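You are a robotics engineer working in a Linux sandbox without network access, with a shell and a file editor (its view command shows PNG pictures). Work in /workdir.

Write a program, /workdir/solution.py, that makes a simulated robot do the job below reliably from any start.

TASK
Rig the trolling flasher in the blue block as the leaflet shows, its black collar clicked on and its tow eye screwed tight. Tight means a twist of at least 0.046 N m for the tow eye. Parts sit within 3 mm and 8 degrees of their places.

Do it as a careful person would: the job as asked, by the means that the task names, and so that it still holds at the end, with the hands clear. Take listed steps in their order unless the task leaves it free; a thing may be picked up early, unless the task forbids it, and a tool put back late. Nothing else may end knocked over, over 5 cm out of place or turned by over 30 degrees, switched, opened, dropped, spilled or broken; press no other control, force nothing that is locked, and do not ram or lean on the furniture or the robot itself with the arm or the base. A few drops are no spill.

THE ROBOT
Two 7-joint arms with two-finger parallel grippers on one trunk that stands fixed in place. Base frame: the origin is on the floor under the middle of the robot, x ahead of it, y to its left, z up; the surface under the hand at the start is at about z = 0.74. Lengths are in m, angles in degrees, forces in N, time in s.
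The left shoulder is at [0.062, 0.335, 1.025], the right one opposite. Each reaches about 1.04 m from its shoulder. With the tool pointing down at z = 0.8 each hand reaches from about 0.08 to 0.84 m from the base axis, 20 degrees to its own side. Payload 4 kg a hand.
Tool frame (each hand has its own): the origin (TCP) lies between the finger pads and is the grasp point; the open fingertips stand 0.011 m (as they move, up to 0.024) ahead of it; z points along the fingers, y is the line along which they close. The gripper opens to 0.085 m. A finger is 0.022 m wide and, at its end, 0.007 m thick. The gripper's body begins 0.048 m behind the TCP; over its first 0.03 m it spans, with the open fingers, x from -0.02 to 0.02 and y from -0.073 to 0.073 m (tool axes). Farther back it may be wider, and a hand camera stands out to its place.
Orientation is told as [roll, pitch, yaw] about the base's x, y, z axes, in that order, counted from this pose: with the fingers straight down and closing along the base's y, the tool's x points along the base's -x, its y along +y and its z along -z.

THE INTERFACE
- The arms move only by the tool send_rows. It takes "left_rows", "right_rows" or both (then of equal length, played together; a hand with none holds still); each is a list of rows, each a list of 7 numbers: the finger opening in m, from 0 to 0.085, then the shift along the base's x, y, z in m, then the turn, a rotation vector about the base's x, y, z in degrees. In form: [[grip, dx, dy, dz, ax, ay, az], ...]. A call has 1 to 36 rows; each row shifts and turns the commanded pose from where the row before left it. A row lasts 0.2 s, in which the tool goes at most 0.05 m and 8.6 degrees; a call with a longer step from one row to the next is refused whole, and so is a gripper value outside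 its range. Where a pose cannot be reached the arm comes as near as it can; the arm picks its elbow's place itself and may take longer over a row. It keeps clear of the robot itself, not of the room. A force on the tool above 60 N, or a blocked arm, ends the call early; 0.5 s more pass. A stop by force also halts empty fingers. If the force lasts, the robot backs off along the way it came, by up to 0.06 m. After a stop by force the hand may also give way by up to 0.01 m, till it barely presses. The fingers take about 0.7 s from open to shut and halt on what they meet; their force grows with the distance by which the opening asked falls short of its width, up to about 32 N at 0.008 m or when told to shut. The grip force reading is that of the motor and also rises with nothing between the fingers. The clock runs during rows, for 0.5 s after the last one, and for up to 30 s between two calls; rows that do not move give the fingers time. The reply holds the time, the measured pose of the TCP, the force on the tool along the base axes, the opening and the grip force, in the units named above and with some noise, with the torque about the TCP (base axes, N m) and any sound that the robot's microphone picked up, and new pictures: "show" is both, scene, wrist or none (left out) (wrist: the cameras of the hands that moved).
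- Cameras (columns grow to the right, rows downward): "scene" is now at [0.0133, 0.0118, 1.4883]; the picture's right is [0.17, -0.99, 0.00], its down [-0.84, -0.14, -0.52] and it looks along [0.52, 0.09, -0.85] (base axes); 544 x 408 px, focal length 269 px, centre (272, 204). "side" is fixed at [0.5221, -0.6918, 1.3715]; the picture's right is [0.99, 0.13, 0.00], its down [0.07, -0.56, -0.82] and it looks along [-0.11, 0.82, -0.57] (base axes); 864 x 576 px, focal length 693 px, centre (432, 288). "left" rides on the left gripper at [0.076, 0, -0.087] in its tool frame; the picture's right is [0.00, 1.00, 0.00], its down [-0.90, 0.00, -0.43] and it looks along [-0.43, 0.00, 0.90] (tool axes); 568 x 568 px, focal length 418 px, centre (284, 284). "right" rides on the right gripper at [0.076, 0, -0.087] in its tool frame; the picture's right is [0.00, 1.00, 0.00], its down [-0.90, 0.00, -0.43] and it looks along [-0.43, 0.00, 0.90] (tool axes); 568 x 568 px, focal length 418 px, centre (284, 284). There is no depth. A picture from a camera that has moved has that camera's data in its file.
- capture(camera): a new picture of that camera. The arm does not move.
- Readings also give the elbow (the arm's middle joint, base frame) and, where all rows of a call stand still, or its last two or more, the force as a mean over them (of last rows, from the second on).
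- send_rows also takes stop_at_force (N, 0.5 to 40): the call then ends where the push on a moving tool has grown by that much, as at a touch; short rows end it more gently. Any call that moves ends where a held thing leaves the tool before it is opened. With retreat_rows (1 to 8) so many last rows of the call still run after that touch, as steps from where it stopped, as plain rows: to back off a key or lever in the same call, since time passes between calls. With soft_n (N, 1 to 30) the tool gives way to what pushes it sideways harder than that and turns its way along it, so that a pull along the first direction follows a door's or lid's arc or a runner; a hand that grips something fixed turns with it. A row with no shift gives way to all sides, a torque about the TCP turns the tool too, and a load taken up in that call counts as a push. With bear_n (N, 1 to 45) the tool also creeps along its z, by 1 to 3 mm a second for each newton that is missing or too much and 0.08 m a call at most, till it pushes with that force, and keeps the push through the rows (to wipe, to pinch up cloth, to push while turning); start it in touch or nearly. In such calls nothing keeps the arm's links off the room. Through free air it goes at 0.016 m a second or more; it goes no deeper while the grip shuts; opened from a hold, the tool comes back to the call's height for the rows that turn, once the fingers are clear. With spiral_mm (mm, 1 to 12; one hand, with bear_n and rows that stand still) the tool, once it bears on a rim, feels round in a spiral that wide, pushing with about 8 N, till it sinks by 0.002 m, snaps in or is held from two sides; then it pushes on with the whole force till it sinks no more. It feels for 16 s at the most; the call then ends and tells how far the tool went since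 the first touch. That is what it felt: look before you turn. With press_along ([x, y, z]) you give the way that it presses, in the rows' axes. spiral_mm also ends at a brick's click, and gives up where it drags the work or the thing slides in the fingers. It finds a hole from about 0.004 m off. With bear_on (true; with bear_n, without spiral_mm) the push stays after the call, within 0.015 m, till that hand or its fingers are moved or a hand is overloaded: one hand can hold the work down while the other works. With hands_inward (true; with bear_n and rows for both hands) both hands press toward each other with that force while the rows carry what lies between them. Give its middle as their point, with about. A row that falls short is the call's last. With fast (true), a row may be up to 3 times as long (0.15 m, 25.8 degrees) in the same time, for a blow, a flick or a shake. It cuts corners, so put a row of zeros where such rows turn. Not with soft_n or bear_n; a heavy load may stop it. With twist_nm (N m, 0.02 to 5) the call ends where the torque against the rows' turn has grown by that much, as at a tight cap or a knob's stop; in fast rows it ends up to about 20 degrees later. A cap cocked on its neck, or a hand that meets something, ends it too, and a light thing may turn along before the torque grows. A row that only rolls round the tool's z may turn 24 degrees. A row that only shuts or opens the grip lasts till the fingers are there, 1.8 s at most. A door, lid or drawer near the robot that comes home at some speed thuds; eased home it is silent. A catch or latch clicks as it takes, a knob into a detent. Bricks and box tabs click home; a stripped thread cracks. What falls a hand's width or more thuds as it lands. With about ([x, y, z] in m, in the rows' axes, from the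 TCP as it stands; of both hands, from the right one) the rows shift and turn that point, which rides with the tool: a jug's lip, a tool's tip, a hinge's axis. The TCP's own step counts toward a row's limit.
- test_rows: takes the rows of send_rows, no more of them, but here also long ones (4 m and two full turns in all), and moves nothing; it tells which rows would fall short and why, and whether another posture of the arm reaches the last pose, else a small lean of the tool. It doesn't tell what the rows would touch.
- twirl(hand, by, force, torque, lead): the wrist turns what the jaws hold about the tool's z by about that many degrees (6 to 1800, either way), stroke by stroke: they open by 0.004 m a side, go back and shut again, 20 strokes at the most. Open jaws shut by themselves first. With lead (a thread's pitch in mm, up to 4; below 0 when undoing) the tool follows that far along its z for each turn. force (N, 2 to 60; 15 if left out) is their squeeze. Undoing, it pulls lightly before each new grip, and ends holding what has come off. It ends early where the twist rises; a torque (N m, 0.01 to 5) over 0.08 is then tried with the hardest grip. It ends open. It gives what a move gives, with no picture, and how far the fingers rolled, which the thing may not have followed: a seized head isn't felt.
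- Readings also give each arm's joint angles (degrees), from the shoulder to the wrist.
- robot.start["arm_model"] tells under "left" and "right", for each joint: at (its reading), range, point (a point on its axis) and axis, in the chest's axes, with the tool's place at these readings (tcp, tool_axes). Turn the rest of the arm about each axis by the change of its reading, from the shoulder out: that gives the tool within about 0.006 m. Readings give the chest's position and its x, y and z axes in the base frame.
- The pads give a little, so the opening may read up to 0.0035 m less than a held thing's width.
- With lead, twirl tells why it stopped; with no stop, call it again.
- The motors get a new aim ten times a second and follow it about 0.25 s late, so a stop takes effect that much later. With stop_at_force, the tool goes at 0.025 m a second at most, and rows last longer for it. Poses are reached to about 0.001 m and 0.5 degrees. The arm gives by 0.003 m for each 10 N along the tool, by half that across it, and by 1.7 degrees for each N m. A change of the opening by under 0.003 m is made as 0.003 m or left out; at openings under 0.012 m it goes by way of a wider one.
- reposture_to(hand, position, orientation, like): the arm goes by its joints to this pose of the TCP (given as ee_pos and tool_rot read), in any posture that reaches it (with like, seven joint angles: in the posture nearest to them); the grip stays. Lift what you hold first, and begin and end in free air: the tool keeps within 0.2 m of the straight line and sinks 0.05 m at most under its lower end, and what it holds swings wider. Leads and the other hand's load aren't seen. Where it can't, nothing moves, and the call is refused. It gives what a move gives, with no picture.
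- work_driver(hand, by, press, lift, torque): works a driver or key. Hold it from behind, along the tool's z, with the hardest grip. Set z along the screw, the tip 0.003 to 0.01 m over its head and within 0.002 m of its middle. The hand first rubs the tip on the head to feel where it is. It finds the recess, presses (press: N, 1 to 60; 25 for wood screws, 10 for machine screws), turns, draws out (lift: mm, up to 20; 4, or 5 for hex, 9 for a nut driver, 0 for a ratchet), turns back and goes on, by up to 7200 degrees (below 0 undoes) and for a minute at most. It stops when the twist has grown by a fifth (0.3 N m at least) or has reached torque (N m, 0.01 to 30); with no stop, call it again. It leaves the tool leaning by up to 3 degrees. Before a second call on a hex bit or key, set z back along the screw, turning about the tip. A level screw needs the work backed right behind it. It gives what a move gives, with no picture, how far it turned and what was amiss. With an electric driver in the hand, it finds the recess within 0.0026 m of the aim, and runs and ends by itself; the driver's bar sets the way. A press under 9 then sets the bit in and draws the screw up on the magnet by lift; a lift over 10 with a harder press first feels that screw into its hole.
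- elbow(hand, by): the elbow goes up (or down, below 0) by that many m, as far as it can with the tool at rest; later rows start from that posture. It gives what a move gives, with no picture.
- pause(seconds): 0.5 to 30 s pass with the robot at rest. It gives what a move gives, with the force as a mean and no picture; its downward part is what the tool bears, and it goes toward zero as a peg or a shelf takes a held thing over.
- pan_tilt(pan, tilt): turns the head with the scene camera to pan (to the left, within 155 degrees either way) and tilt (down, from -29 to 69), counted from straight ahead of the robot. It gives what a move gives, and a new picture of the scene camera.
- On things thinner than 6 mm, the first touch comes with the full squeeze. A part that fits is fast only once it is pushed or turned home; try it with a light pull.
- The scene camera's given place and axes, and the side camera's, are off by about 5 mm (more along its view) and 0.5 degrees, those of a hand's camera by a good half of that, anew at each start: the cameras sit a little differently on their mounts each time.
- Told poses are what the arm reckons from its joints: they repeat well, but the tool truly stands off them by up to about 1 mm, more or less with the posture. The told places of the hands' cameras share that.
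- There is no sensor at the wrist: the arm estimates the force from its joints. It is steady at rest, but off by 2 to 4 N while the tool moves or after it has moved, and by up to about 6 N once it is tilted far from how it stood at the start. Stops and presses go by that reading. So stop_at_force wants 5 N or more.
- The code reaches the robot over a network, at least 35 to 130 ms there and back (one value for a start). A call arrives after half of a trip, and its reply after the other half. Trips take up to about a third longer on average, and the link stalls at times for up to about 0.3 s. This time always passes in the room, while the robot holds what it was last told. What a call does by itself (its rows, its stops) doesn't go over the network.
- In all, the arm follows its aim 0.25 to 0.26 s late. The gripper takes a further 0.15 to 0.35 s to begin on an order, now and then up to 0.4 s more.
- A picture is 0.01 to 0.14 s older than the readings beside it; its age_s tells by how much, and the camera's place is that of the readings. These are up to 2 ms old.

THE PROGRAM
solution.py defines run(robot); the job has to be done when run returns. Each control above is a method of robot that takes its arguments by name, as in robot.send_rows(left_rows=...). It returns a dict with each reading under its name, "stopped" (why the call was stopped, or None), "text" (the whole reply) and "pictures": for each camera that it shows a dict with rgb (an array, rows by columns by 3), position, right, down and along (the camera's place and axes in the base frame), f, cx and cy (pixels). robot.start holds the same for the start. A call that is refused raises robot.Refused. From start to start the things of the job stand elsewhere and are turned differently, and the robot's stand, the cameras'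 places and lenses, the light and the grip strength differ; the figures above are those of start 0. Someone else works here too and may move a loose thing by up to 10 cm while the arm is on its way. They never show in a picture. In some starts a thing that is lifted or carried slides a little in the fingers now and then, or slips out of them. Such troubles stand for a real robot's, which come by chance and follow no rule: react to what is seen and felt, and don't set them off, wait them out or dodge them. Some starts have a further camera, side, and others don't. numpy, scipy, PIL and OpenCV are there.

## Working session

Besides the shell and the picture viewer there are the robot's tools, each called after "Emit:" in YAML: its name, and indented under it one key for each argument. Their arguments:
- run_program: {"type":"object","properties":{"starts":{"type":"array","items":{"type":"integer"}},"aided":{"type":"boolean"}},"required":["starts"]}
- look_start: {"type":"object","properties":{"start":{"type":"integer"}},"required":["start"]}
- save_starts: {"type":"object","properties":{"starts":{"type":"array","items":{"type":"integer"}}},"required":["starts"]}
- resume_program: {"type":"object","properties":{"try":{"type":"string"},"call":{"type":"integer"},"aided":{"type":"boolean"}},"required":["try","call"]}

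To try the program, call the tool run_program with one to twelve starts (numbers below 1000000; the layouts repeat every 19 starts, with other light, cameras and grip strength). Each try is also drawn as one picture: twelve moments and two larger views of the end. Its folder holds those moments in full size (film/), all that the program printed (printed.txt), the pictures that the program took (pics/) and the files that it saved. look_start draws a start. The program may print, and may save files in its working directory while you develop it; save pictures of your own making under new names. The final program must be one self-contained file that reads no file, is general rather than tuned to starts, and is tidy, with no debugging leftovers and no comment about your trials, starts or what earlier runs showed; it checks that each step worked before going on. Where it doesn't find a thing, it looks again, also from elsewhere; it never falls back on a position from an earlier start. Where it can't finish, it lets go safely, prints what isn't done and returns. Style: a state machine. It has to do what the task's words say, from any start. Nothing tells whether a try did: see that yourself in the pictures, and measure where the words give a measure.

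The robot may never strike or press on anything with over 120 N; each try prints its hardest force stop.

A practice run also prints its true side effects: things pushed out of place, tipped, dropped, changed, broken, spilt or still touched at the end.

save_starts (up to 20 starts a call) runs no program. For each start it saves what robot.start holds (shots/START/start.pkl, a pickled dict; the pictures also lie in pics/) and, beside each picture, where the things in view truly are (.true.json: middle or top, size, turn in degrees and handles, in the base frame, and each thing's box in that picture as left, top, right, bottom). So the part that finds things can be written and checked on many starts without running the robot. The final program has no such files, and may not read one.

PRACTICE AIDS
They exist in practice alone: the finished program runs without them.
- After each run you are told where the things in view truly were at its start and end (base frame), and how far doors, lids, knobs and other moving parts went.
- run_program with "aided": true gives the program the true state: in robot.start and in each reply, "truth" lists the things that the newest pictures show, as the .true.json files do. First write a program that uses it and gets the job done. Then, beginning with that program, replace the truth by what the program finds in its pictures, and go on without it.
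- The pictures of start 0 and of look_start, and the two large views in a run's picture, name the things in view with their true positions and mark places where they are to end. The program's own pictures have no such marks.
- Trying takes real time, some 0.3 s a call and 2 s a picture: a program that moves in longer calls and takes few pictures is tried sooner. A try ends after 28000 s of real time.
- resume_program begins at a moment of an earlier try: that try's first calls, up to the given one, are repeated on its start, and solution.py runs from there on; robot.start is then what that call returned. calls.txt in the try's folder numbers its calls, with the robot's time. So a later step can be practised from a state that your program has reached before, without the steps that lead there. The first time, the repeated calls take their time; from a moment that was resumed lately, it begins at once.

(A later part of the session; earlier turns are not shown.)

```bash
cd /workdir; sed -n 1,350p src/g_job.py
```

```text
# ---------------------------------------------------------------- the job

ORDER = ["shaft", "keel weight", "green bead", "star bush", "disc star", "collar", "red bead", "leaf carrier", "core tube",
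         "leaf", "leaf", "leaf", "leaf", "leaf hood", "red bead", "nose cone", "green bead", "tow eye"]
TAB_DEPTH = 18.5 * MM
LEAF_SEAT = np.array([22, 0, 3]) * MM
CRAMPED = 0.1  # from the shaft, where the hand has no room once the star is on
TRIES = 7  # for each step
TIGHT = 0.07  # N m; 0.046 are asked for
PITCH = 0.7  # mm


class Rigger(Mover):
    """The job as a state machine: each state does one thing, checks it, and returns the next state."""

    def __init__(self, robot):
        super().__init__(robot)
        self.part = self.grasp = self.arm = self.source = None
        self.block = self.shaft = self.side = None
        self.sweeps = self.troubles = self.handlings = 0
        self.clicked = False

    def run(self):
        state = self.get_bearings
        while state:
            try:
                state = state()
            except (Trouble, self.robot.Refused) as trouble:
                print("Step %d: %s." % (len(self.rig) + 1, trouble))
                self.troubles += 1
                state = self.recover if self.troubles < TRIES else self.finish
            checkpoint(self, state)

    @property
    def rig(self):
        return self.bench.rig if self.bench else []

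    def rigged(self, shape):
        return [thing for thing in self.rig if thing.shape is shape]

    # ------------------------------------------------------------ looking round

    def get_bearings(self):
        """Finds the hands' cameras and the board. Till it is surveyed, all that is low over the board counts as taken."""
        pictures = self.robot.start["pictures"]
        self.bench = Bench(find_board(fixed_view(pictures["scene"])))
        self.bench.fixtures = [Body(BOARD, self.bench.board.shifted(UP * 0.18))]
        for arm in self.arms:
            arm.mount, share = find_mount(pictures[arm.name])
            log(arm, "mount %.2f" % share)
        return self.survey

    def survey(self):
        """Finds all the parts that are not yet on the rig; if one is missing, with a second set of pictures."""
        if self.arm and self.arm.load:
            return self.place()
        views = []
        for _ in range(2):
            views += self.sweep(self.sweeps)
            self.sweeps += 1
            if views and self.find_things(views):
                break
        return self.next_part

    def find_things(self, views):
        """Puts what the pictures show on the bench, and tells whether that is all."""
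        first = self.block is None
        bench = self.bench
        if first:
            board = best_move(BOARD, bench.board, views, shifts(*LEVEL * 0.03))
            bench = Bench(fit(BOARD, board, views, [0.01, 0.01, 0.0001], [0.01, 0.01, 2])[0])
        search = Search(bench, views, bench.board([0.06, 0, 0]), np.array([0.3, 0.56]), 2 * MM)
        search.explain(*bench.fixtures, *bench.rig)
        needed, bench.loose, complete = ORDER[len(bench.rig):] + ["leaflet", "block"] * first, [], True
        for kind in KINDS.values():
            for _ in range(needed.count(kind.name)):
                thing, quality = search.find(kind)
                note("survey", thing, None, quality, views if kind.shape is EYE else [])
                if quality < kind.sure:
                    complete = False
                    continue
                (bench.loose if kind.name in ORDER else bench.fixtures).append(thing)
                search.explain(thing)
                if first and kind.shape in STANDS:
                    bench.fixtures.append(Body(STANDS[kind.shape], thing.pose))
                    search.explain(bench.fixtures[-1])
            if kind.shape is LEAFLET:
                search.explain_room()
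        blocks = [body for body in bench.fixtures if body.shape is BLOCK]
        if blocks and (complete or self.sweeps > 1):
            self.bench, self.block = bench, blocks[0]
        return complete

    def find_again(self, thing, views):
        """A closer measure of a thing that should be in these pictures; None if it is not."""
        kind, prior = thing.kind, thing.pose
        if kind.perch:
            rough = best_move(kind.shape, prior, views, shifts(*LEVEL * 0.006))
            pose, quality = fit(kind.shape, rough, views, [0.003, 0.003, 0.001], [1, 1, 4], pivot=UP * kind.hold)
            found = Thing(kind, pose)
        else:
            search = Search(self.bench, views, thing.middle, kind.shape.radius + 0.02, MM)
            search.explain(*self.bench.bodies(thing))
            found, quality = search.find(kind, [prior])
        note("located", found, prior, quality, views)
        return found if quality > 0.8 * kind.sure else None

    # ------------------------------------------------------------ choosing and taking

    def next_part(self):
        """Picks the part that is due. Before the star makes the rig wide, what lies close round it is cleared away."""
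        if len(self.rig) == len(ORDER):
            return self.finish
        loose = sorted(self.bench.loose, key=lambda thing: self.from_block(thing.middle))
        due = [thing for thing in loose if self.is_due(thing)]
        if not due:
            raise Trouble("the %s is not to be seen" % ORDER[len(self.rig)])
        if due[0].shape is STAR and self.troubles < 3:
            due = [thing for thing in loose if self.from_block(thing.middle) < CRAMPED and not thing.kind.perch] or due
        self.part = due[self.troubles // 3 % len(due)]
        return self.approach

    def is_due(self, thing):
        return thing.kind.name == ORDER[len(self.rig)]

    def from_block(self, point):
        return norm((point - self.block.pose.p)[:2])

    def strain(self, arm, pose):
        """How awkward a pose is for an arm."""
        wrist = arm.chain.wrist(pose)
        az, tilt = hand_angles(pose.R)
        askew = abs(wrap(az - azimuth(wrist)))
        straight = max(0, 30 - askew) / 10 * (tilt > 40)
        crossed = max(0, -(wrist + arm.chain.shoulder)[1] * np.sign(arm.chain.shoulder[1]) - 0.03) / 0.05
        return (max(0, askew - 70) / (20 if tilt > 25 else 50) + straight + crossed + max(0, norm(wrist) - 0.63) / 0.02
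                + max(0, 0.36 - norm(wrist)) / 0.02 + max(0, 0.2 - (wrist + arm.chain.shoulder)[0]) / 0.03)

    def effort(self, arm, pose):
        """The strain of a pose, and the bother of turning the hand to it or of changing hands."""
        return self.strain(arm, pose) + (angle_between(pose.R, arm.aim.R) / 90 if arm is self.arm else 3)

    def grasps(self):
        """The arms and grasps that can take the part, the best first; once it is measured, rather those at hand."""
        part, bench = self.part, self.bench
        cloud, options = np.concatenate([bench.cloud(part), bench.rim_near(part)]), []
        for grasp in standing_grasps(part) if part.stands else lying_grasps(part, bench.floor(part.middle)):
            pose, boxes = grasp.pose @ grasp.tool, hand_boxes(spread_for(grasp.width))
            if bench.headroom(pose, boxes) < -0.5 * MM:
                continue
            gap = min(bench.room(pose.shifted(part.way_off * z), boxes, cloud) for z in (0, 0.012, 0.025, 0.045, 0.07))
            if gap > 1.0 * MM:
                cost = grasp.cost + max(0, 0.012 - gap) / 0.002 + max(0, 0.004 - gap) / 0.0005
                options += [(cost + self.effort(arm, pose) - 3 * self.at_hand(arm, pose), arm, grasp) for arm in self.arms]
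        for _, arm, grasp in sorted(options, key=lambda option: option[0]):
            pose = grasp.pose @ grasp.tool
            if self.reaches(arm, pose.shifted(part.way_off * 0.08), pose) and (not grasp.final or self.can_rig(arm)):
                yield arm, grasp

    def at_hand(self, arm, pose):
        return self.part.measured and arm is self.arm and angle_between(pose.R, arm.aim.R) < 20

    def can_rig(self, arm):
        """The tow eye and the leaves need an arm that reaches the shaft from straight above."""
        if self.part.shape not in (EYE, LEAF):
            return True
        return norm(arm.chain.wrist(Pose(self.shaft.pose(UP * (SHAFT.height + 0.04)), hand(0, 0)))) < 0.715

    def approach(self):
        """Goes over the part and measures it closely; if that calls for another grasp, goes there anew."""
        part = self.part
        self.handlings += 1
        if self.handlings % 12 == 0:
            raise Trouble("the %s does not come to lie as it should" % part.kind.name)
        for arm, grasp in itertools.islice(self.grasps(), 20):
            if self.at_hand(arm, grasp.pose @ grasp.tool):
                self.grasp = grasp
                return self.take
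            if self.inspect(arm, grasp.pose @ grasp.tool, grasp.pose(grasp.spot)):
                return self.approach
        for arm in self.arms * (not part.measured):
            if self.inspect(arm, Pose(part.middle + UP * 0.02, hand(azimuth(part.middle - arm.chain.shoulder), 0)), part.middle):
                return self.approach
        raise Trouble("there is no way to take the %s" % part.kind.name)

    def looks_over(self, pose, lowest):
        """An opening, and two poses over a pose of the hand, in which it touches nothing and its camera sees the part."""
        cloud, narrow = self.bench.cloud(), min(OPEN, 2 * self.part.shape.radius + 0.02)
        for rise, (opening, first, second) in itertools.product(
                lowest + np.arange(0, 0.1, 0.02), ((OPEN, 0.028, -0.02), (narrow, 0.04, 0), (narrow, -0.04, 0), (narrow, 0, 0))):
            looks = [pose.shifted(UP * (rise + z) + side * pose.R[:, 1]) for z, side in ((0.03, first), (0.01, second))]
            path, boxes = spread([*looks, pose.shifted(UP * (rise + 0.01))]), hand_boxes(opening)
            if all(self.bench.room(each, boxes, cloud) > 0.005 for each in path):
                return opening, looks
        return OPEN, None

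    def inspect(self, arm, pose, spot):
        """Measures the part from two places over a pose of the hand, and tells whether the arm got there."""
        part = self.part
        arm.grip, looks = self.looks_over(pose, max(0.02, part.cloud[:, 2].max() - spot[2] + 0.012))
        if looks and arm.grip < arm.opening - 0.005:
            arm.move(rest=3)
        if not (looks and self.go(arm, looks[0], [looks[1], pose])):
            return False
        self.arm = arm
        found = self.find_again(part, [arm.look(), arm.look(looks[1])])
        if not found:
            raise Trouble("the %s is not where it was" % part.kind.name)
        part.measured, part.pose = norm(found.middle - part.middle) < 0.012, found.pose
        return True

    def take(self):
        arm, part, grasp = self.arm, self.part, self.grasp
        part.pose = grasp.pose
        pose, up = part.pose @ grasp.tool, part.way_off
        arm.grip = spread_for(grasp.width)
        arm.move(pose.shifted(up * (arm.aim.p[2] - pose.p[2])), rest=2)
        arm.settle(pose.shifted(up * 0.016), grasp.pinch, rise=6 * MM)
        if not arm.slide(up * ((pose.p - arm.pose.p) @ up), step=0.003, stop_at_force=10) and arm.pose.p[2] > pose.p[2] + 2.5 * MM:
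            raise Trouble("the fingers met something beside the %s" % part.kind.name)
        arm.set_grip(0.0, rest=3)
        log(arm, "shut", pose)
        if not max(-0.004, -grasp.width / 2) < arm.opening - grasp.width < 0.003:
            arm.set_grip(spread_for(max(arm.opening, grasp.width)), rest=3)
            raise Trouble("the %s is not between the fingers" % part.kind.name)
        held = arm.pose.inverse() @ part.pose
        arm.load, arm.held, arm.width = part, held.shifted([0, -held(grasp.spot)[1], 0]), arm.opening
        self.source = arm.aim
        self.check_hold([arm.look(arm.aim.shifted(up * 0.01), arm.aim.shifted(up * 0.045), step=0.012)])
        return self.place()

    def place(self):
        """The state that puts the held part in its place, or down if it is not yet due or needs another grip."""
        if not (self.grasp.final and self.is_due(self.part)):
            return self.set_down
        return {SHAFT: self.stand_shaft, LEAF: self.slot_leaf, EYE: self.start_eye}.get(self.part.shape, self.thread)

    def check_hold(self, views):
        """Measures how the part sits between the fingers, where it may have slid."""
        arm, shape, spot = self.arm, self.part.shape, self.grasp.spot
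        views, prior = [view.in_hand() for view in views], arm.held
        if shape in (SHAFT, LEAF):
            note("held", Thing(self.part.kind, arm.held), prior, 0, views)
            return
        arm.held, share = fit(shape, prior, views, [0.001, 0.0003, 0.001], [1, 3, 1], reaches=(5, 3, 2, 2), pivot=spot)
        across = np.cross([0, 1, 0], unit(prior(spot) - arm.mount.p))
        slid = best_move(shape, prior, views, np.array([[*across * 0.005, 0, 0, 0], [0, 0, 0, 0, 0.35, 0]]), spot)
        slid, slid_share = fit(shape, slid, views, [0.002, 0.0003, 0.002], [1, 5, 1], reaches=(5, 3, 2, 2), pivot=spot)
        note("slid", Thing(self.part.kind, slid), prior, slid_share, [])
        if slid_share > share + 0.08:
            arm.held, share = slid, slid_share
        note("held", Thing(self.part.kind, arm.held), prior, share, views)

    def let_go(self, pose):
        """Opens the fingers on the part where it now stands."""
        arm = self.arm
        arm.load, self.part.pose, self.part.measured = None, pose, False
        arm.set_grip(spread_for(arm.width), rest=3)

    def free_spots(self):
        """Bare places on the board, with the distance to the nearest thing."""
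        grid = np.mgrid[-1:1.01:0.1, -1:1.01:0.05].reshape(2, -1).T * (self.bench.half - 0.035)
        spots, cloud = self.bench.board(np.c_[grid, np.zeros(len(grid))]), self.bench.cloud(self.part)
        gaps = np.array([norm(cloud[:, :2] - spot[:2]).min() for spot in spots]) - self.part.shape.radius
        return [(spot, gap) for spot, gap in zip(spots, gaps) if gap > 0.02 and self.from_block(spot) > 1.4 * CRAMPED]

    def set_down(self):
        """Puts a part on a bare spot: upright if the hand can turn it so, else on its side."""
        arm, part = self.arm, self.part
        boxes, cloud = hand_boxes(spread_for(arm.width)), self.bench.cloud(part)
        _, over_origin, stands = landing(part.kind, arm.held, arm.width)
        options = []
        for spot, gap in self.free_spots():
            for az in azimuth(spot - arm.chain.shoulder) + np.array([0, 50, -50, 90, -90]):
                pose = Pose(at_height(spot, BOARD_Z), spin(az)) @ over_origin
                cost = self.effort(arm, pose) + max(0, 0.06 - gap) / 0.008 + abs(spot[1] - self.bench.board.p[1]) / 0.15
                options.append((cost + max(0, 0.06 - self.bench.inset(spot)) / 0.02, pose))
        for _, pose in sorted(options, key=lambda option: option[0])[:600]:
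            if min(self.bench.room(pose.shifted(UP * z), boxes, cloud) for z in (0, 0.03, 0.06)) > 0.012:
                if self.reaches(arm, pose.shifted(UP * 0.08), pose) and self.go(arm, pose.shifted(UP * 0.03), [pose]):
                    break
        else:
            raise Trouble("there is no room to set the %s down" % part.kind.name)
        arm.move(pose.shifted(UP * 0.008), step=0.01)
        self.lower(0.012, step=0.001, force=6)
        log(arm, "set down", pose)
        landed = arm.pose @ arm.held
        axes = swing(landed.axis, UP) @ landed.R if stands else landed.R
        self.let_go(part.shape.resting(axes, landed(part.shape.middle), BOARD_Z))
        arm.slide(UP * (part.shape.height + 0.02), step=0.012)
        return self.approach if self.is_due(part) else self.next_part

    def put_back(self):
        """Returns a flat part or the shaft to its stand."""
        arm = self.arm
        self.travel(arm, self.source.shifted(UP * 0.04), [self.source])
        arm.settle(self.source.shifted(UP * 0.02))
        arm.slide(-UP * 0.02, step=0.002, stop_at_force=6)
        self.let_go(arm.pose @ arm.held)
        return self.survey

    def lower(self, distance, down=-UP, step=0.0015, force=7):
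        """Lowers the held part till it meets something, and tells where its foot is then."""
        self.arm.slide(down * distance, step=step, stop_at_force=force)
        return self.arm.pose(self.arm.held.p)

    def count_in(self):
        """Takes the part as done."""
        self.bench.loose.remove(self.part)
        self.rig.append(self.part)
        self.troubles = self.handlings = 0
        return self.next_part

    # ------------------------------------------------------------ the shaft

    def stand_shaft(self):
        """Puts the shaft's tab into the block's slot."""
        arm, block = self.arm, self.block
        options = [block.pose @ Pose(UP * BLOCK.height, spin(angle)) @ arm.held.inverse() for angle in (0, 180)]
        for goal in sorted(options, key=lambda pose: self.strain(arm, pose)):
            looks = [goal.shifted(UP * 0.025 + way * goal.R[:, 1]) for way in (0.045, -0.045)]
            if self.go(arm, looks[0], [looks[1], goal.shifted(-UP * TAB_DEPTH)]):
                break
        else:
            return self.lay_aside()
        views, prior = [arm.look(), arm.look(looks[1])], block.pose
        rough = best_move(BLOCK, prior, views, shifts(*LEVEL * 0.005))
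        block.pose, share = fit(BLOCK, rough, views, [0.003, 0.003, 0.0002], [0.01, 0.01, 2])
        note("block", block, prior, share, views)
        goal, mouth = block.pose @ prior.inverse() @ goal, block.pose.p[2] + BLOCK.height
        arm.move(goal.shifted(UP * 0.015), step=0.02)
        for along, across in ((0, 0), (1.5, 0), (-1.5, 0), (0, 1.2), (0, -1.2), (3, 0), (-3, 0), (0, 2.4), (0, -2.4)):
            arm.settle(goal.shifted(block.pose.R @ [along * MM, across * MM, 0.004]), arm.held.p)
            depth = self.work_tab_in(mouth)
            if depth > TAB_DEPTH - 0.003:
                self.let_go(Pose(block.pose(UP * (BLOCK.height - TAB_DEPTH)), block.pose.R))
                self.shaft = self.part
                return self.draw_back
            arm.slide(UP * (depth + 0.006), step=0.005)
        raise Trouble("the shaft does not go into the block")

    def work_tab_in(self, mouth):
        """Lowers the tab; where it sticks in the slot, twists it to and fro under a push. Tells how deep it has got."""
        arm = self.arm
        depth, twist = mouth - self.lower(TAB_DEPTH + 0.008, force=8)[2], 0
        log(arm, "in %.1f" % (depth / MM))
        for angle in (0, 2, -2, 4, -4, 7, -7, 0):
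            if not 0.5 * MM < depth < TAB_DEPTH - 0.003:
```

```bash
cd /workdir; sed -n 351,680p src/g_job.py; cat mk.sh dev/dbg.py dev/drive.py
```

```text
                break
            foot = arm.pose(arm.held.p)
            arm.press(12 if depth < 0.005 else 20, -UP, swung(arm.aim, foot, angle - twist))
            depth, twist = mouth - arm.pose(arm.held.p)[2], angle
            log(arm, "twisted %d: %.1f" % (angle, depth / MM))
        if depth > TAB_DEPTH - 0.003:
            arm.press(15, -UP)
            log(arm, "home %.1f" % ((mouth - arm.pose(arm.held.p)[2]) / MM))
        return depth

    def measure_shaft(self, views):
        """Measures the shaft's lean from the sides of its bare upper stretch."""
        height, last = self.stack_height(), self.rig[-1]
        pieces = [Rod(max(height / MM + 1, 150), SHAFT.height / MM - 0.5)]
        if SHAFT.height - height < 0.04:
            pieces += last.shape.raised(height - last.shape.height)
        bare = Shape(*pieces)
        upright = Pose(self.shaft.pose.p, self.block.pose.R)
        pivot = UP * TAB_DEPTH / 2
        rough = best_move(bare, upright, views, np.c_[np.zeros((2, 3)), LEVEL * np.radians(2.6)], pivot)
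        pose, share = fit(bare, rough, views, 0.0001, [1.5, 1.5, 0.01], reaches=(2, 2), pivot=pivot)
        note("shaft", Thing(Kind("rod", bare, "", 0, 223, 0), pose), upright, share, views)
        if share < 0.3:
            raise Trouble("the shaft's tip is not to be seen")
        self.shaft.pose = Pose(upright.p, pose.R)

    def stack_height(self, count=None):
        """How far up the shaft the parts on it reach, or the first of them."""
        return 25 * MM + sum(thing.kind.rise for thing in self.rig[1:count])

    def on_axis(self, thing):
        """Where a rigged thing sits if the shaft stands plumb."""
        height = self.stack_height(self.rig.index(thing)) - thing.kind.sink
        return Pose(self.shaft.pose.p + UP * height, spin(thing.pose.yaw))

    def on_shaft(self, height, az):
        """The tool pose that has the held part's foot at a height on the shaft, with the camera side toward az."""
        held, shaft = self.arm.held, self.shaft.pose
        axis = -UP if self.part.shape is EYE else held.axis
        R = hand(az, upright_tilt(axis))
        return pinching(shaft(UP * height), swing(R @ axis, shaft.axis) @ R, held.p)

    def lower_on_shaft(self, height, **options):
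        """Lowers the held part along the shaft toward a height, and tells how far above that it has stopped."""
        shaft, arm = self.shaft.pose, self.arm
        foot = self.lower(shaft.local(arm.pose(arm.held.p))[2] - height, -shaft.axis, **options)
        log(arm, "lowered to %.1f: %.1f short" % (height / MM, (shaft.local(foot)[2] - height) / MM))
        return shaft.local(foot)[2] - height

    # ------------------------------------------------------------ parts that go on the shaft

    def looks_at_tip(self, az):
        """Two poses from which the camera sees the shaft's tip beside the held part."""
        over = self.on_shaft(SHAFT.height + 0.014, az)
        back = -np.sign(hand_angles(over.R)[1] - 5) * heading(az)
        reach = max(0.045, norm(self.part.shape.corners[:, :2]).max() + 0.02)
        if back @ heading(az) > 0:
            reach = 0.015
        return [over.shifted(reach * back + way * heading(az + 90)) for way in (0.045, -0.045)]

    def can_thread(self):
        """Whether the hand clears the shaft and the parts on it, as the part now sits in the fingers."""
        tilt = upright_tilt(self.arm.held.axis)
        return 44 < tilt < 70 or -42 < tilt < -26

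    def sides(self, seat):
        """From where the hand can come to the shaft, the best first; after a trouble, rather from another side."""
        arm = self.arm
        cloud, boxes = self.bench.cloud(self.part, *self.rig), hand_boxes(spread_for(arm.width))
        sides = np.arange(-180, 180, 10.0)
        if self.part.shape in (STAR, CARRIER):
            twist = (self.on_shaft(seat, 0) @ arm.held).yaw
            sides = self.block.pose.yaw - twist + np.arange(0, 360, 90)
        options = []
        for az in sides:
            low, looks = self.on_shaft(seat, az), self.looks_at_tip(az)
            away = low.shifted(self.way_out(low) + UP * 0.02)
            gap = min(self.bench.room(pose, boxes, cloud) for pose in (low, away))
            if gap > 3 * MM:
                cost = self.effort(arm, low) + max(self.strain(arm, pose) for pose in looks) + max(0, 0.02 - gap) / 0.003
                cost += 5 * (self.troubles > 0 and self.side is not None and abs(wrap(az - self.side)) < 25)
                options.append((cost, az, (looks[0].shifted(UP * 0.02), *looks, self.on_shaft(SHAFT.height, az), low, away)))
        for _, az, poses in sorted(options, key=lambda option: option[0]):
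            if self.reaches(arm, *poses):
                yield az, poses[1:]

    def way_out(self, pose):
        """The level step that takes open fingers off the shaft."""
        return -0.06 * unit(pose.axis * [1, 1, 0])

    def thread(self):
        """Puts the held part over the shaft's tip."""
        arm, shape = self.arm, self.part.shape
        top, seat = SHAFT.height, self.stack_height() - self.part.kind.sink
        for self.side, poses in itertools.islice(self.sides(seat), 8 * self.can_thread()):
            if self.go(arm, poses[0], poses[1:]):
                break
        else:
            return self.lay_aside()
        views = [arm.look(), arm.look(poses[1])]
        self.measure_shaft(views)
        self.check_hold(views)
        if not self.can_thread():
            return self.lay_aside()
        arm.move(self.on_shaft(top + 0.014, self.side), step=0.02)
        arm.settle(self.on_shaft(top + 0.004, self.side), arm.held.p)
        log(arm, "settled", self.on_shaft(top + 0.004, self.side))
        arm.heard = ""
        entry = min(0.014, top - seat - 0.002)
        if self.lower_on_shaft(top - entry, force=8) > max(entry - 0.005, 0.002):
            raise Trouble("the %s does not go over the shaft" % self.part.kind.name)
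        note("entered", Thing(self.part.kind, arm.pose @ arm.held), None, 0, [arm.look()])
        return self.seat

    def seat(self):
        """Lowers the part onto the one below and lets go. If it slips, it slides there by itself."""
        arm, part = self.arm, self.part
        seat = self.stack_height() - part.kind.sink
        try:
            self.descend(seat)
            if part.shape is COLLAR:
                self.push_till_click()
        except Trouble:
            if arm.load:
                raise
        self.let_go(Pose(self.shaft.pose(UP * seat), (arm.pose @ arm.held).R))
        return self.press_collar if part.shape is COLLAR and not self.clicked else self.draw_back

    def descend(self, seat):
        """The star and the collar have to find the bush's boss on their way down, the hood the tips of the leaves."""
        arm, shape = self.arm, self.part.shape
        wide_bore = shape in (STAR, COLLAR)
        if SHAFT.height - seat > 0.035:
            self.lower_on_shaft(seat + 0.018, step=0.005, force=10)
        for offset in np.r_[np.zeros((1, 3)), circle(4) * 1.2 * MM]:
            if wide_bore:
                arm.settle(self.on_shaft(seat + 0.013, self.side).shifted(offset), arm.held.p)
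            else:
                arm.slide(offset)
            if self.lower_on_shaft(seat - 0.005, step=0.0012, force=6) - 0.005 < (0.0045 if shape is COLLAR else 0.003):
                return
            arm.slide(UP * 0.008 - offset * (not wide_bore), step=0.004)
        raise Trouble("the %s does not go down to its place" % self.part.kind.name)

    def push_till_click(self):
        arm = self.arm
        for force in (18, 30, 45):
            arm.heard = ""
            try:
                arm.press(force, -self.shaft.pose.axis, rest=8)
            finally:
                self.clicked = "snap" in arm.heard or "click" in arm.heard
            log(arm, "pushed %d" % force)
            if self.clicked:
                return

    def press_collar(self):
        """Presses the collar down with the fingertips, one on each side of the bush's boss, till it clicks."""
        arm, gap = self.arm, 0.017
        corner = np.array([-PAD_HALF, 0, fingertip(gap)])
        arm.slide(UP * 0.018, step=0.008)
        arm.grip = gap
        for back in (1.0, 3.0, -1.0):
            pose = pinching(self.part.pose(UP * COLLAR.height) - back * MM * heading(self.side), hand(self.side, THREAD_TILT), corner)
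            arm.move(pose.shifted(UP * 0.02), step=0.01)
            arm.settle(pose.shifted(UP * 0.012), corner, rise=6 * MM)
            arm.slide(-UP * 0.015, step=0.0012, stop_at_force=8)
            log(arm, "touch", pose)
            self.push_till_click()
            arm.slide(UP * 0.012, step=0.005)
            if self.clicked:
                break
        return self.draw_back

    def draw_back(self):
        """Takes the fingers off the shaft and looks whether the part is in its place."""
        arm, part = self.arm, self.part
        lifted = arm.aim.shifted(UP * 0.015)
        arm.move(lifted, step=0.008)
        arm.grip = max(arm.grip, 0.04)
        view = arm.look(lifted.shifted(self.way_out(lifted) + UP * 0.01), step=0.02)
        found, share = fit(part.shape, part.pose, [view], [0.0005, 0.0005, 0.002], [1, 1, 4])
        note("rigged", Thing(part.kind, found), part.pose, share, [view])
        return self.count_in()

    # ------------------------------------------------------------ the leaves

    def leaf_seat(self, slot, turned=0.0):
        return self.rigged(CARRIER)[0].pose @ Pose(R=spin(90 * slot + turned)) @ Pose(LEAF_SEAT)

    def place_rotor(self, pose):
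        self.rigged(CARRIER)[0].pose = pose
        for leaf in self.rigged(LEAF):
            leaf.pose = self.leaf_seat(leaf.slot)

    def measure_rotor(self, views):
        carrier = self.rigged(CARRIER)[0]
        pivot, prior = UP * 0.021, self.on_axis(carrier)
        turned = best_move(CARRIER, prior, views, np.array([[0, 0, 0, 0, 0, 0.7], [0, 0, 0.001, 0, 0, 0]]), pivot)
        fits = [fit(CARRIER, pose, views, [0.002, 0.002, 0.0005], [0.5, 0.5, 5], pivot=pivot) for pose in (prior, turned)]
        pose, share = max(fits, key=lambda each: each[1])
        note("rotor", Thing(carrier.kind, pose), carrier.pose, share, views)
        self.place_rotor(pose)

    def over_slot(self, slot, turned=0.0):
        """The tool poses in which the held leaf is brought to a slot, the last with the leaf in its seat."""
        seat = self.leaf_seat(slot, turned)
        goal = seat @ self.arm.held.inverse()
        return [goal.shifted(UP * 0.03 + seat.R @ [0.015, 0.02, 0]), goal.shifted(UP * 0.028), goal]

    def slot_leaf(self):
        arm, part = self.arm, self.part
        empty = set(range(4)) - {leaf.slot for leaf in self.rigged(LEAF)}
        for slot in sorted(empty, key=lambda slot: self.strain(arm, self.over_slot(slot)[1])):
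            poses = self.over_slot(slot)
            if self.go(arm, poses[0], poses[1:]):
                break
        else:
            raise Trouble("no slot for the leaf is within reach")
        self.measure_rotor([arm.look(), arm.look(poses[1])])
        goal, seat = self.over_slot(slot)[-1], self.leaf_seat(slot)
        arm.settle(goal.shifted(seat.axis * 0.022), arm.held.p, rise=6 * MM)
        note("over", Thing(part.kind, arm.pose @ arm.held), None, 0, [arm.look()])
        foot = self.lower(0.026, -seat.axis, step=0.0012, force=6)
        log(arm, "in", goal)
        if foot[2] > seat.p[2] + 0.005:
            raise Trouble("the leaf does not go into its slot")
        part.slot = slot
        self.turn_rotor(empty - {slot})
        self.let_go(self.leaf_seat(slot))
        arm.slide(UP * 0.025, step=0.008)
        view = self.glance(arm, part.pose.R @ [0.012, 0.03, 0], part.pose.R @ [0.012, -0.03, 0])
        found, share = fit(LEAF, part.pose, [view], 0.001, 3)
        note("rigged", Thing(part.kind, found), part.pose, share, [view])
        return self.count_in()

    def turn_rotor(self, empty):
        """Turns the carrier by the leaf in the fingers: to bring an empty slot near, at last to square it with the block."""
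        arm, carrier = self.arm, self.rigged(CARRIER)[0]
        askew = wrap(carrier.pose.yaw - self.block.pose.yaw, 90)
        options = []
        for angle in np.arange(-90, 91, 15 if empty else 90) - askew:
            strain = min([self.strain(arm, self.over_slot(slot, angle)[1]) for slot in empty], default=0)
            options.append((max(0, strain - 1.5) + abs(angle) / 90, angle))
        start = carrier.pose.inverse() @ arm.aim.shifted(UP * 1.5 * MM)
        for _, angle in sorted(options):
            arc = [carrier.pose @ Pose(R=spin(each)) @ start for each in np.linspace(0, angle, int(abs(angle) / 4) + 2)]
            if self.roomy(arm, arm.chain.follow(arm.joints, arc + spread([arc[-1], arc[-1].shifted(UP * 0.04)]))):
                if abs(angle) > 2:
                    arm.move(*arc, rest=1)
                    log(arm, "turned %.0f" % angle)
                    self.place_rotor(carrier.pose @ Pose(R=spin(angle)))
                return

    # ------------------------------------------------------------ the tow eye

    def start_eye(self):
        """Sets the tow eye on the shaft's tip."""
        arm, top = self.arm, SHAFT.height
        az = azimuth(self.shaft.pose.p - arm.chain.shoulder)
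        over = self.on_shaft(top + 0.015, az)
        looks = [over.shifted(-0.01 * heading(az) + way * heading(az + 90)) for way in (0.04, -0.04)]
        self.travel(arm, looks[0], [looks[1], self.on_shaft(top - 0.012, az)])
        views = [arm.look(), arm.look(looks[1])]
        self.measure_shaft(views)
        self.check_hold(views)
        arm.move(self.on_shaft(top + 0.014, az), step=0.02)
        arm.settle(self.on_shaft(top + 0.004, az), arm.held.p)
        short = self.lower_on_shaft(top - 0.008, step=0.001, force=6)
        note("ontip", Thing(self.part.kind, arm.pose @ arm.held), None, 0, [arm.look()])
        if not 0.002 < short < 0.0095:
            raise Trouble("the tow eye does not sit on the shaft's tip")
        return self.tighten

    def twirl(self, by):
        """Screws the tow eye on, and tells whether it has come tight."""
        arm = self.arm
        try:
            arm.read(self.robot.twirl(hand=arm.name, by=by, force=25, torque=TIGHT, lead=PITCH))
        except self.robot.Refused:
            arm.take_stock()
        arm.aim, arm.grip = arm.pose, arm.opening
        log(arm, "twirl")
        if arm.opening < 0.008:
            raise Trouble("the tow eye has come off the shaft")
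        return "torque asked for" in (arm.reply["stopped"] or "")

    def tighten(self):
        arm, start = self.arm, self.arm.pose.p[2]
        arm.load = None
        tight = any(self.twirl(240) for _ in range(20)) and self.twirl(60)
        self.part.pose = Pose(self.shaft.pose(UP * (SHAFT.height - 0.007)), self.shaft.pose.R)
        arm.set_grip(0.04, rest=3)
        arm.slide(UP * 0.04, step=0.01)
        note("tight", self.part, None, start - arm.pose.p[2] + 0.04, [self.glance(arm, [0, 0.03, 0])])
        if not tight:
            raise Trouble("the tow eye does not come tight")
        return self.count_in()

    # ------------------------------------------------------------ troubles and the end

    def lay_aside(self):
        return self.put_back if self.part.kind.perch else self.set_down

    def recover(self):
        """Gets clear. A part still in the fingers is tried again, at times with a new grip; else the bench is surveyed."""
        arm = self.arm
        if arm:
            if not arm.load:
                arm.set_grip(max(arm.grip, spread_for(arm.width)), rest=3)
            self.leave(arm)
        if arm and arm.load:
            return self.place() if self.troubles % 3 else self.lay_aside()
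        return self.survey

    def finish(self):
        """Puts down what is held, takes the hands away and tells what is left undone."""
        if self.arm and self.arm.load:
            with contextlib.suppress(Trouble, self.robot.Refused):
                self.leave(self.arm)
                self.lay_aside()()
        for arm in self.arms:
            with contextlib.suppress(Trouble, self.robot.Refused):
                self.park(arm)
        left = ORDER[len(self.rig):]
        print("Not done: %s." % ", ".join(left) if left else "The flasher is rigged.")


def run(robot):
    Rigger(robot).run()
#!/bin/bash
# usage: mk.sh [UNTIL] [RESUME file]
cd /workdir
(cat src/*.py dev/dbg.py; echo "UNTIL=${1:-99};RESUME='${2:+/workdir/$2}'"; cat ${DRIVE:-dev/drive.py}) > solution.py
python3 -c "exec(open('/workdir/solution.py').read())"


# ---- development helpers
import pickle, os, io
np.set_printoptions(precision=4,suppress=True,linewidth=160)
def say(*a):
    print(*a,file=open('log.txt','a'))
def keep(view,name):
    cv2.imwrite(name+'.png',view.rgb[...,::-1])
    pickle.dump(dict(f=view.f,cx=view.centre[0]+.5,cy=view.centre[1]+.5,cam=(view.camera.p,view.camera.R),tool=None if view.tool is None else (view.tool.p,view.tool.R),opening=view.opening),open(name+'.pkl','wb'))
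def loadv(name):
    name=name[:-4] if name[-4:] in('.png','.pkl') else name
    d=pickle.load(open(name+'.pkl','rb'));d['rgb']=cv2.imread(name+'.png')[...,::-1].copy()
    return View(d,Pose(*d['cam']),d['tool'] and Pose(*d['tool']),d['opening'])
_n=[0]
def note(tag,thing,prior,share,views):
    _n[0]+=1
    if thing is None:
        say('#%03d'%_n[0],tag,'NOTHING')
        for i,v in enumerate(views): keep(v,'v%03d%s_%s_nothing'%(_n[0],'abcdefghijklmnopqrstuvwxyz'[i],tag))
        return
    k=thing.kind;h=UP*k.hold
    d='' if prior is None else 'd %s rot %s'%(np.round((thing.pose(h)-prior(h))/MM,1),np.round(np.degrees(rotvec(thing.pose.R@prior.R.T)),1))
    say('#%03d'%_n[0],tag,k.name,np.round(thing.pose(h),4),'lean %.1f yaw %.1f'%(lean(thing.pose.axis),thing.pose.yaw),d,'share %.3f'%share,truth_of(tag,thing))
    for i,v in enumerate(views):
        name='v%03d%s_%s_%s'%(_n[0],'abcdefghijklmnopqrstuvwxyz'[i],tag.replace(' ',''),k.name.replace(' ',''))
        keep(v,name);pickle.dump((k.name,thing.pose.p,thing.pose.R,None if prior is None else (prior.p,prior.R)),open(name+'.fit','wb'))
_T={}
_NAMES={'green rig bead':'green bead','red rig bead':'red bead','rotor leaf':'leaf','flasher shaft':'shaft','star collar':'collar'}
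def truth_of(tag,thing):
    try:
        pose=_T['arm'].pose@thing.pose if tag in('held','slid') else thing.pose
        name='shaft' if thing.kind.name=='rod' else thing.kind.name
        m=pose(KINDS[name].shape.middle)
        c=[t for t in _T.get('truth') or [] if _NAMES.get(t['name'],t['name'])==name and 'centre' in t]
        if not c or tag=='survey': return ''
        t=min(c,key=lambda t:norm(m-t['centre']))
        return 'TRUE err %s tilt %s yaw %s'%(np.round((m-t['centre'])/MM,1),t.get('tilt'),t.get('yaw'))
    except Exception as e: return repr(e)
def log(a,tag='',tgt=None):
    r=a.reply;n=a.name;_T['arm']=a
    say('   ',tag,n[0],'t',r['t'],np.round(a.pose.p,4),np.round(hand_angles(a.pose.R)).astype(int),'F',r[n+'_force'],'o',r[n+'_opening'],'' if tgt is None else np.round((a.pose.p-tgt.p)*1000,1),(r.get('stopped') or '')[:40],extra(r))
def extra(r):
    return ' | '.join(l for l in r.get('text','').splitlines() if not l.startswith(('t:','left_','right_','chest','head pan','stopped','hardest')) and 'joints allow' not in l)[:200]
class Counted:
    def __init__(s,robot,n=0): s._r=robot;s.n=n;s.start=robot.start;s.Refused=robot.Refused
    def __getattr__(s,k):
        f=getattr(s._r,k)
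        def g(**kw):
            try: r=f(**kw)
            except s.Refused as e:
                say('    [REFUSED %s]'%k,str(e)[:300],{a:np.round(b,2).tolist() if isinstance(b,list) else b for a,b in kw.items() if 'rows' not in a});raise
            s.n+=1
            if r.get('pictures') and r.get('truth'):
                _T['truth']=r['truth'];pickle.dump((s.n,r.get('t'),r['truth']),open('truth.log','ab'))
            if k in('send_rows','reposture_to','elbow','twirl'):
                pickle.dump((s.n,k,kw,{a:b for a,b in r.items() if a not in('pictures','truth')}),open('moves.log','ab'))
                if r['stopped'] and 'as much as was asked' not in r['stopped']: say('    [STOP %d]'%s.n,r['stopped'][:200],r['left_elbow'],r['right_elbow'])
                if 'heard' in r['text']: say('    [%d t=%s]'%(s.n,r['t']),[l for l in r['text'].splitlines() if 'heard' in l])
            return r
        return g
_SHAPES=lambda:{**{k:v for k,v in globals().items() if isinstance(v,Shape)},**{'stand%d'%i:v for i,v in enumerate(STANDS.values())}}
class _P(pickle.Pickler):
    def persistent_id(s,o):
        if isinstance(o,Counted): return ('robot',)
        if isinstance(o,Kind) and o.name in KINDS: return ('kind',o.name)
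        if isinstance(o,Shape):
            for k,v in _SHAPES().items():
                if v is o: return ('s',k)
        if isinstance(o,type) and globals().get(o.__name__) is o: return ('g',o.__name__)
def checkpoint(job,state):
    if state is None: return
    job._state=state.__name__;job._n=_n[0]
    for a in job.arms: a.reply={k:v for k,v in a.reply.items() if k not in('pictures','truth','arm_model')}
    _P(open('ck_%04d.st'%job.robot.n,'wb')).dump(job)
    say('== ck',job.robot.n,state.__name__,len(job.rig),job.part and job.part.kind.name,'t',max(a.reply['t'] for a in job.arms))
    if len(job.rig)>=UNTIL: raise SystemExit
def load_state(path,robot):
    class U(pickle.Unpickler):
        def persistent_load(s,i): return robot if i[0]=='robot' else KINDS[i[1]] if i[0]=='kind' else _SHAPES()[i[1]] if i[0]=='s' else globals()[i[1]]
    job=U(open(path,'rb')).load();_n[0]=job._n
    return job,getattr(job,job._state)
UNTIL=99

import builtins
def print(*a,**k):
    builtins.print(*a,**k)
    if 'file' not in k: say('!!',*a)
def run(robot):
    robot=Counted(robot)
    if RESUME:
        robot.n=int(RESUME[-7:-3]);job,state=load_state(RESUME,robot);job.get_bearings=state
    else: job=Rigger(robot)
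    try: job.run()
    except SystemExit: pass
    except Exception:
        import traceback;print(traceback.format_exc()[-900:])
```

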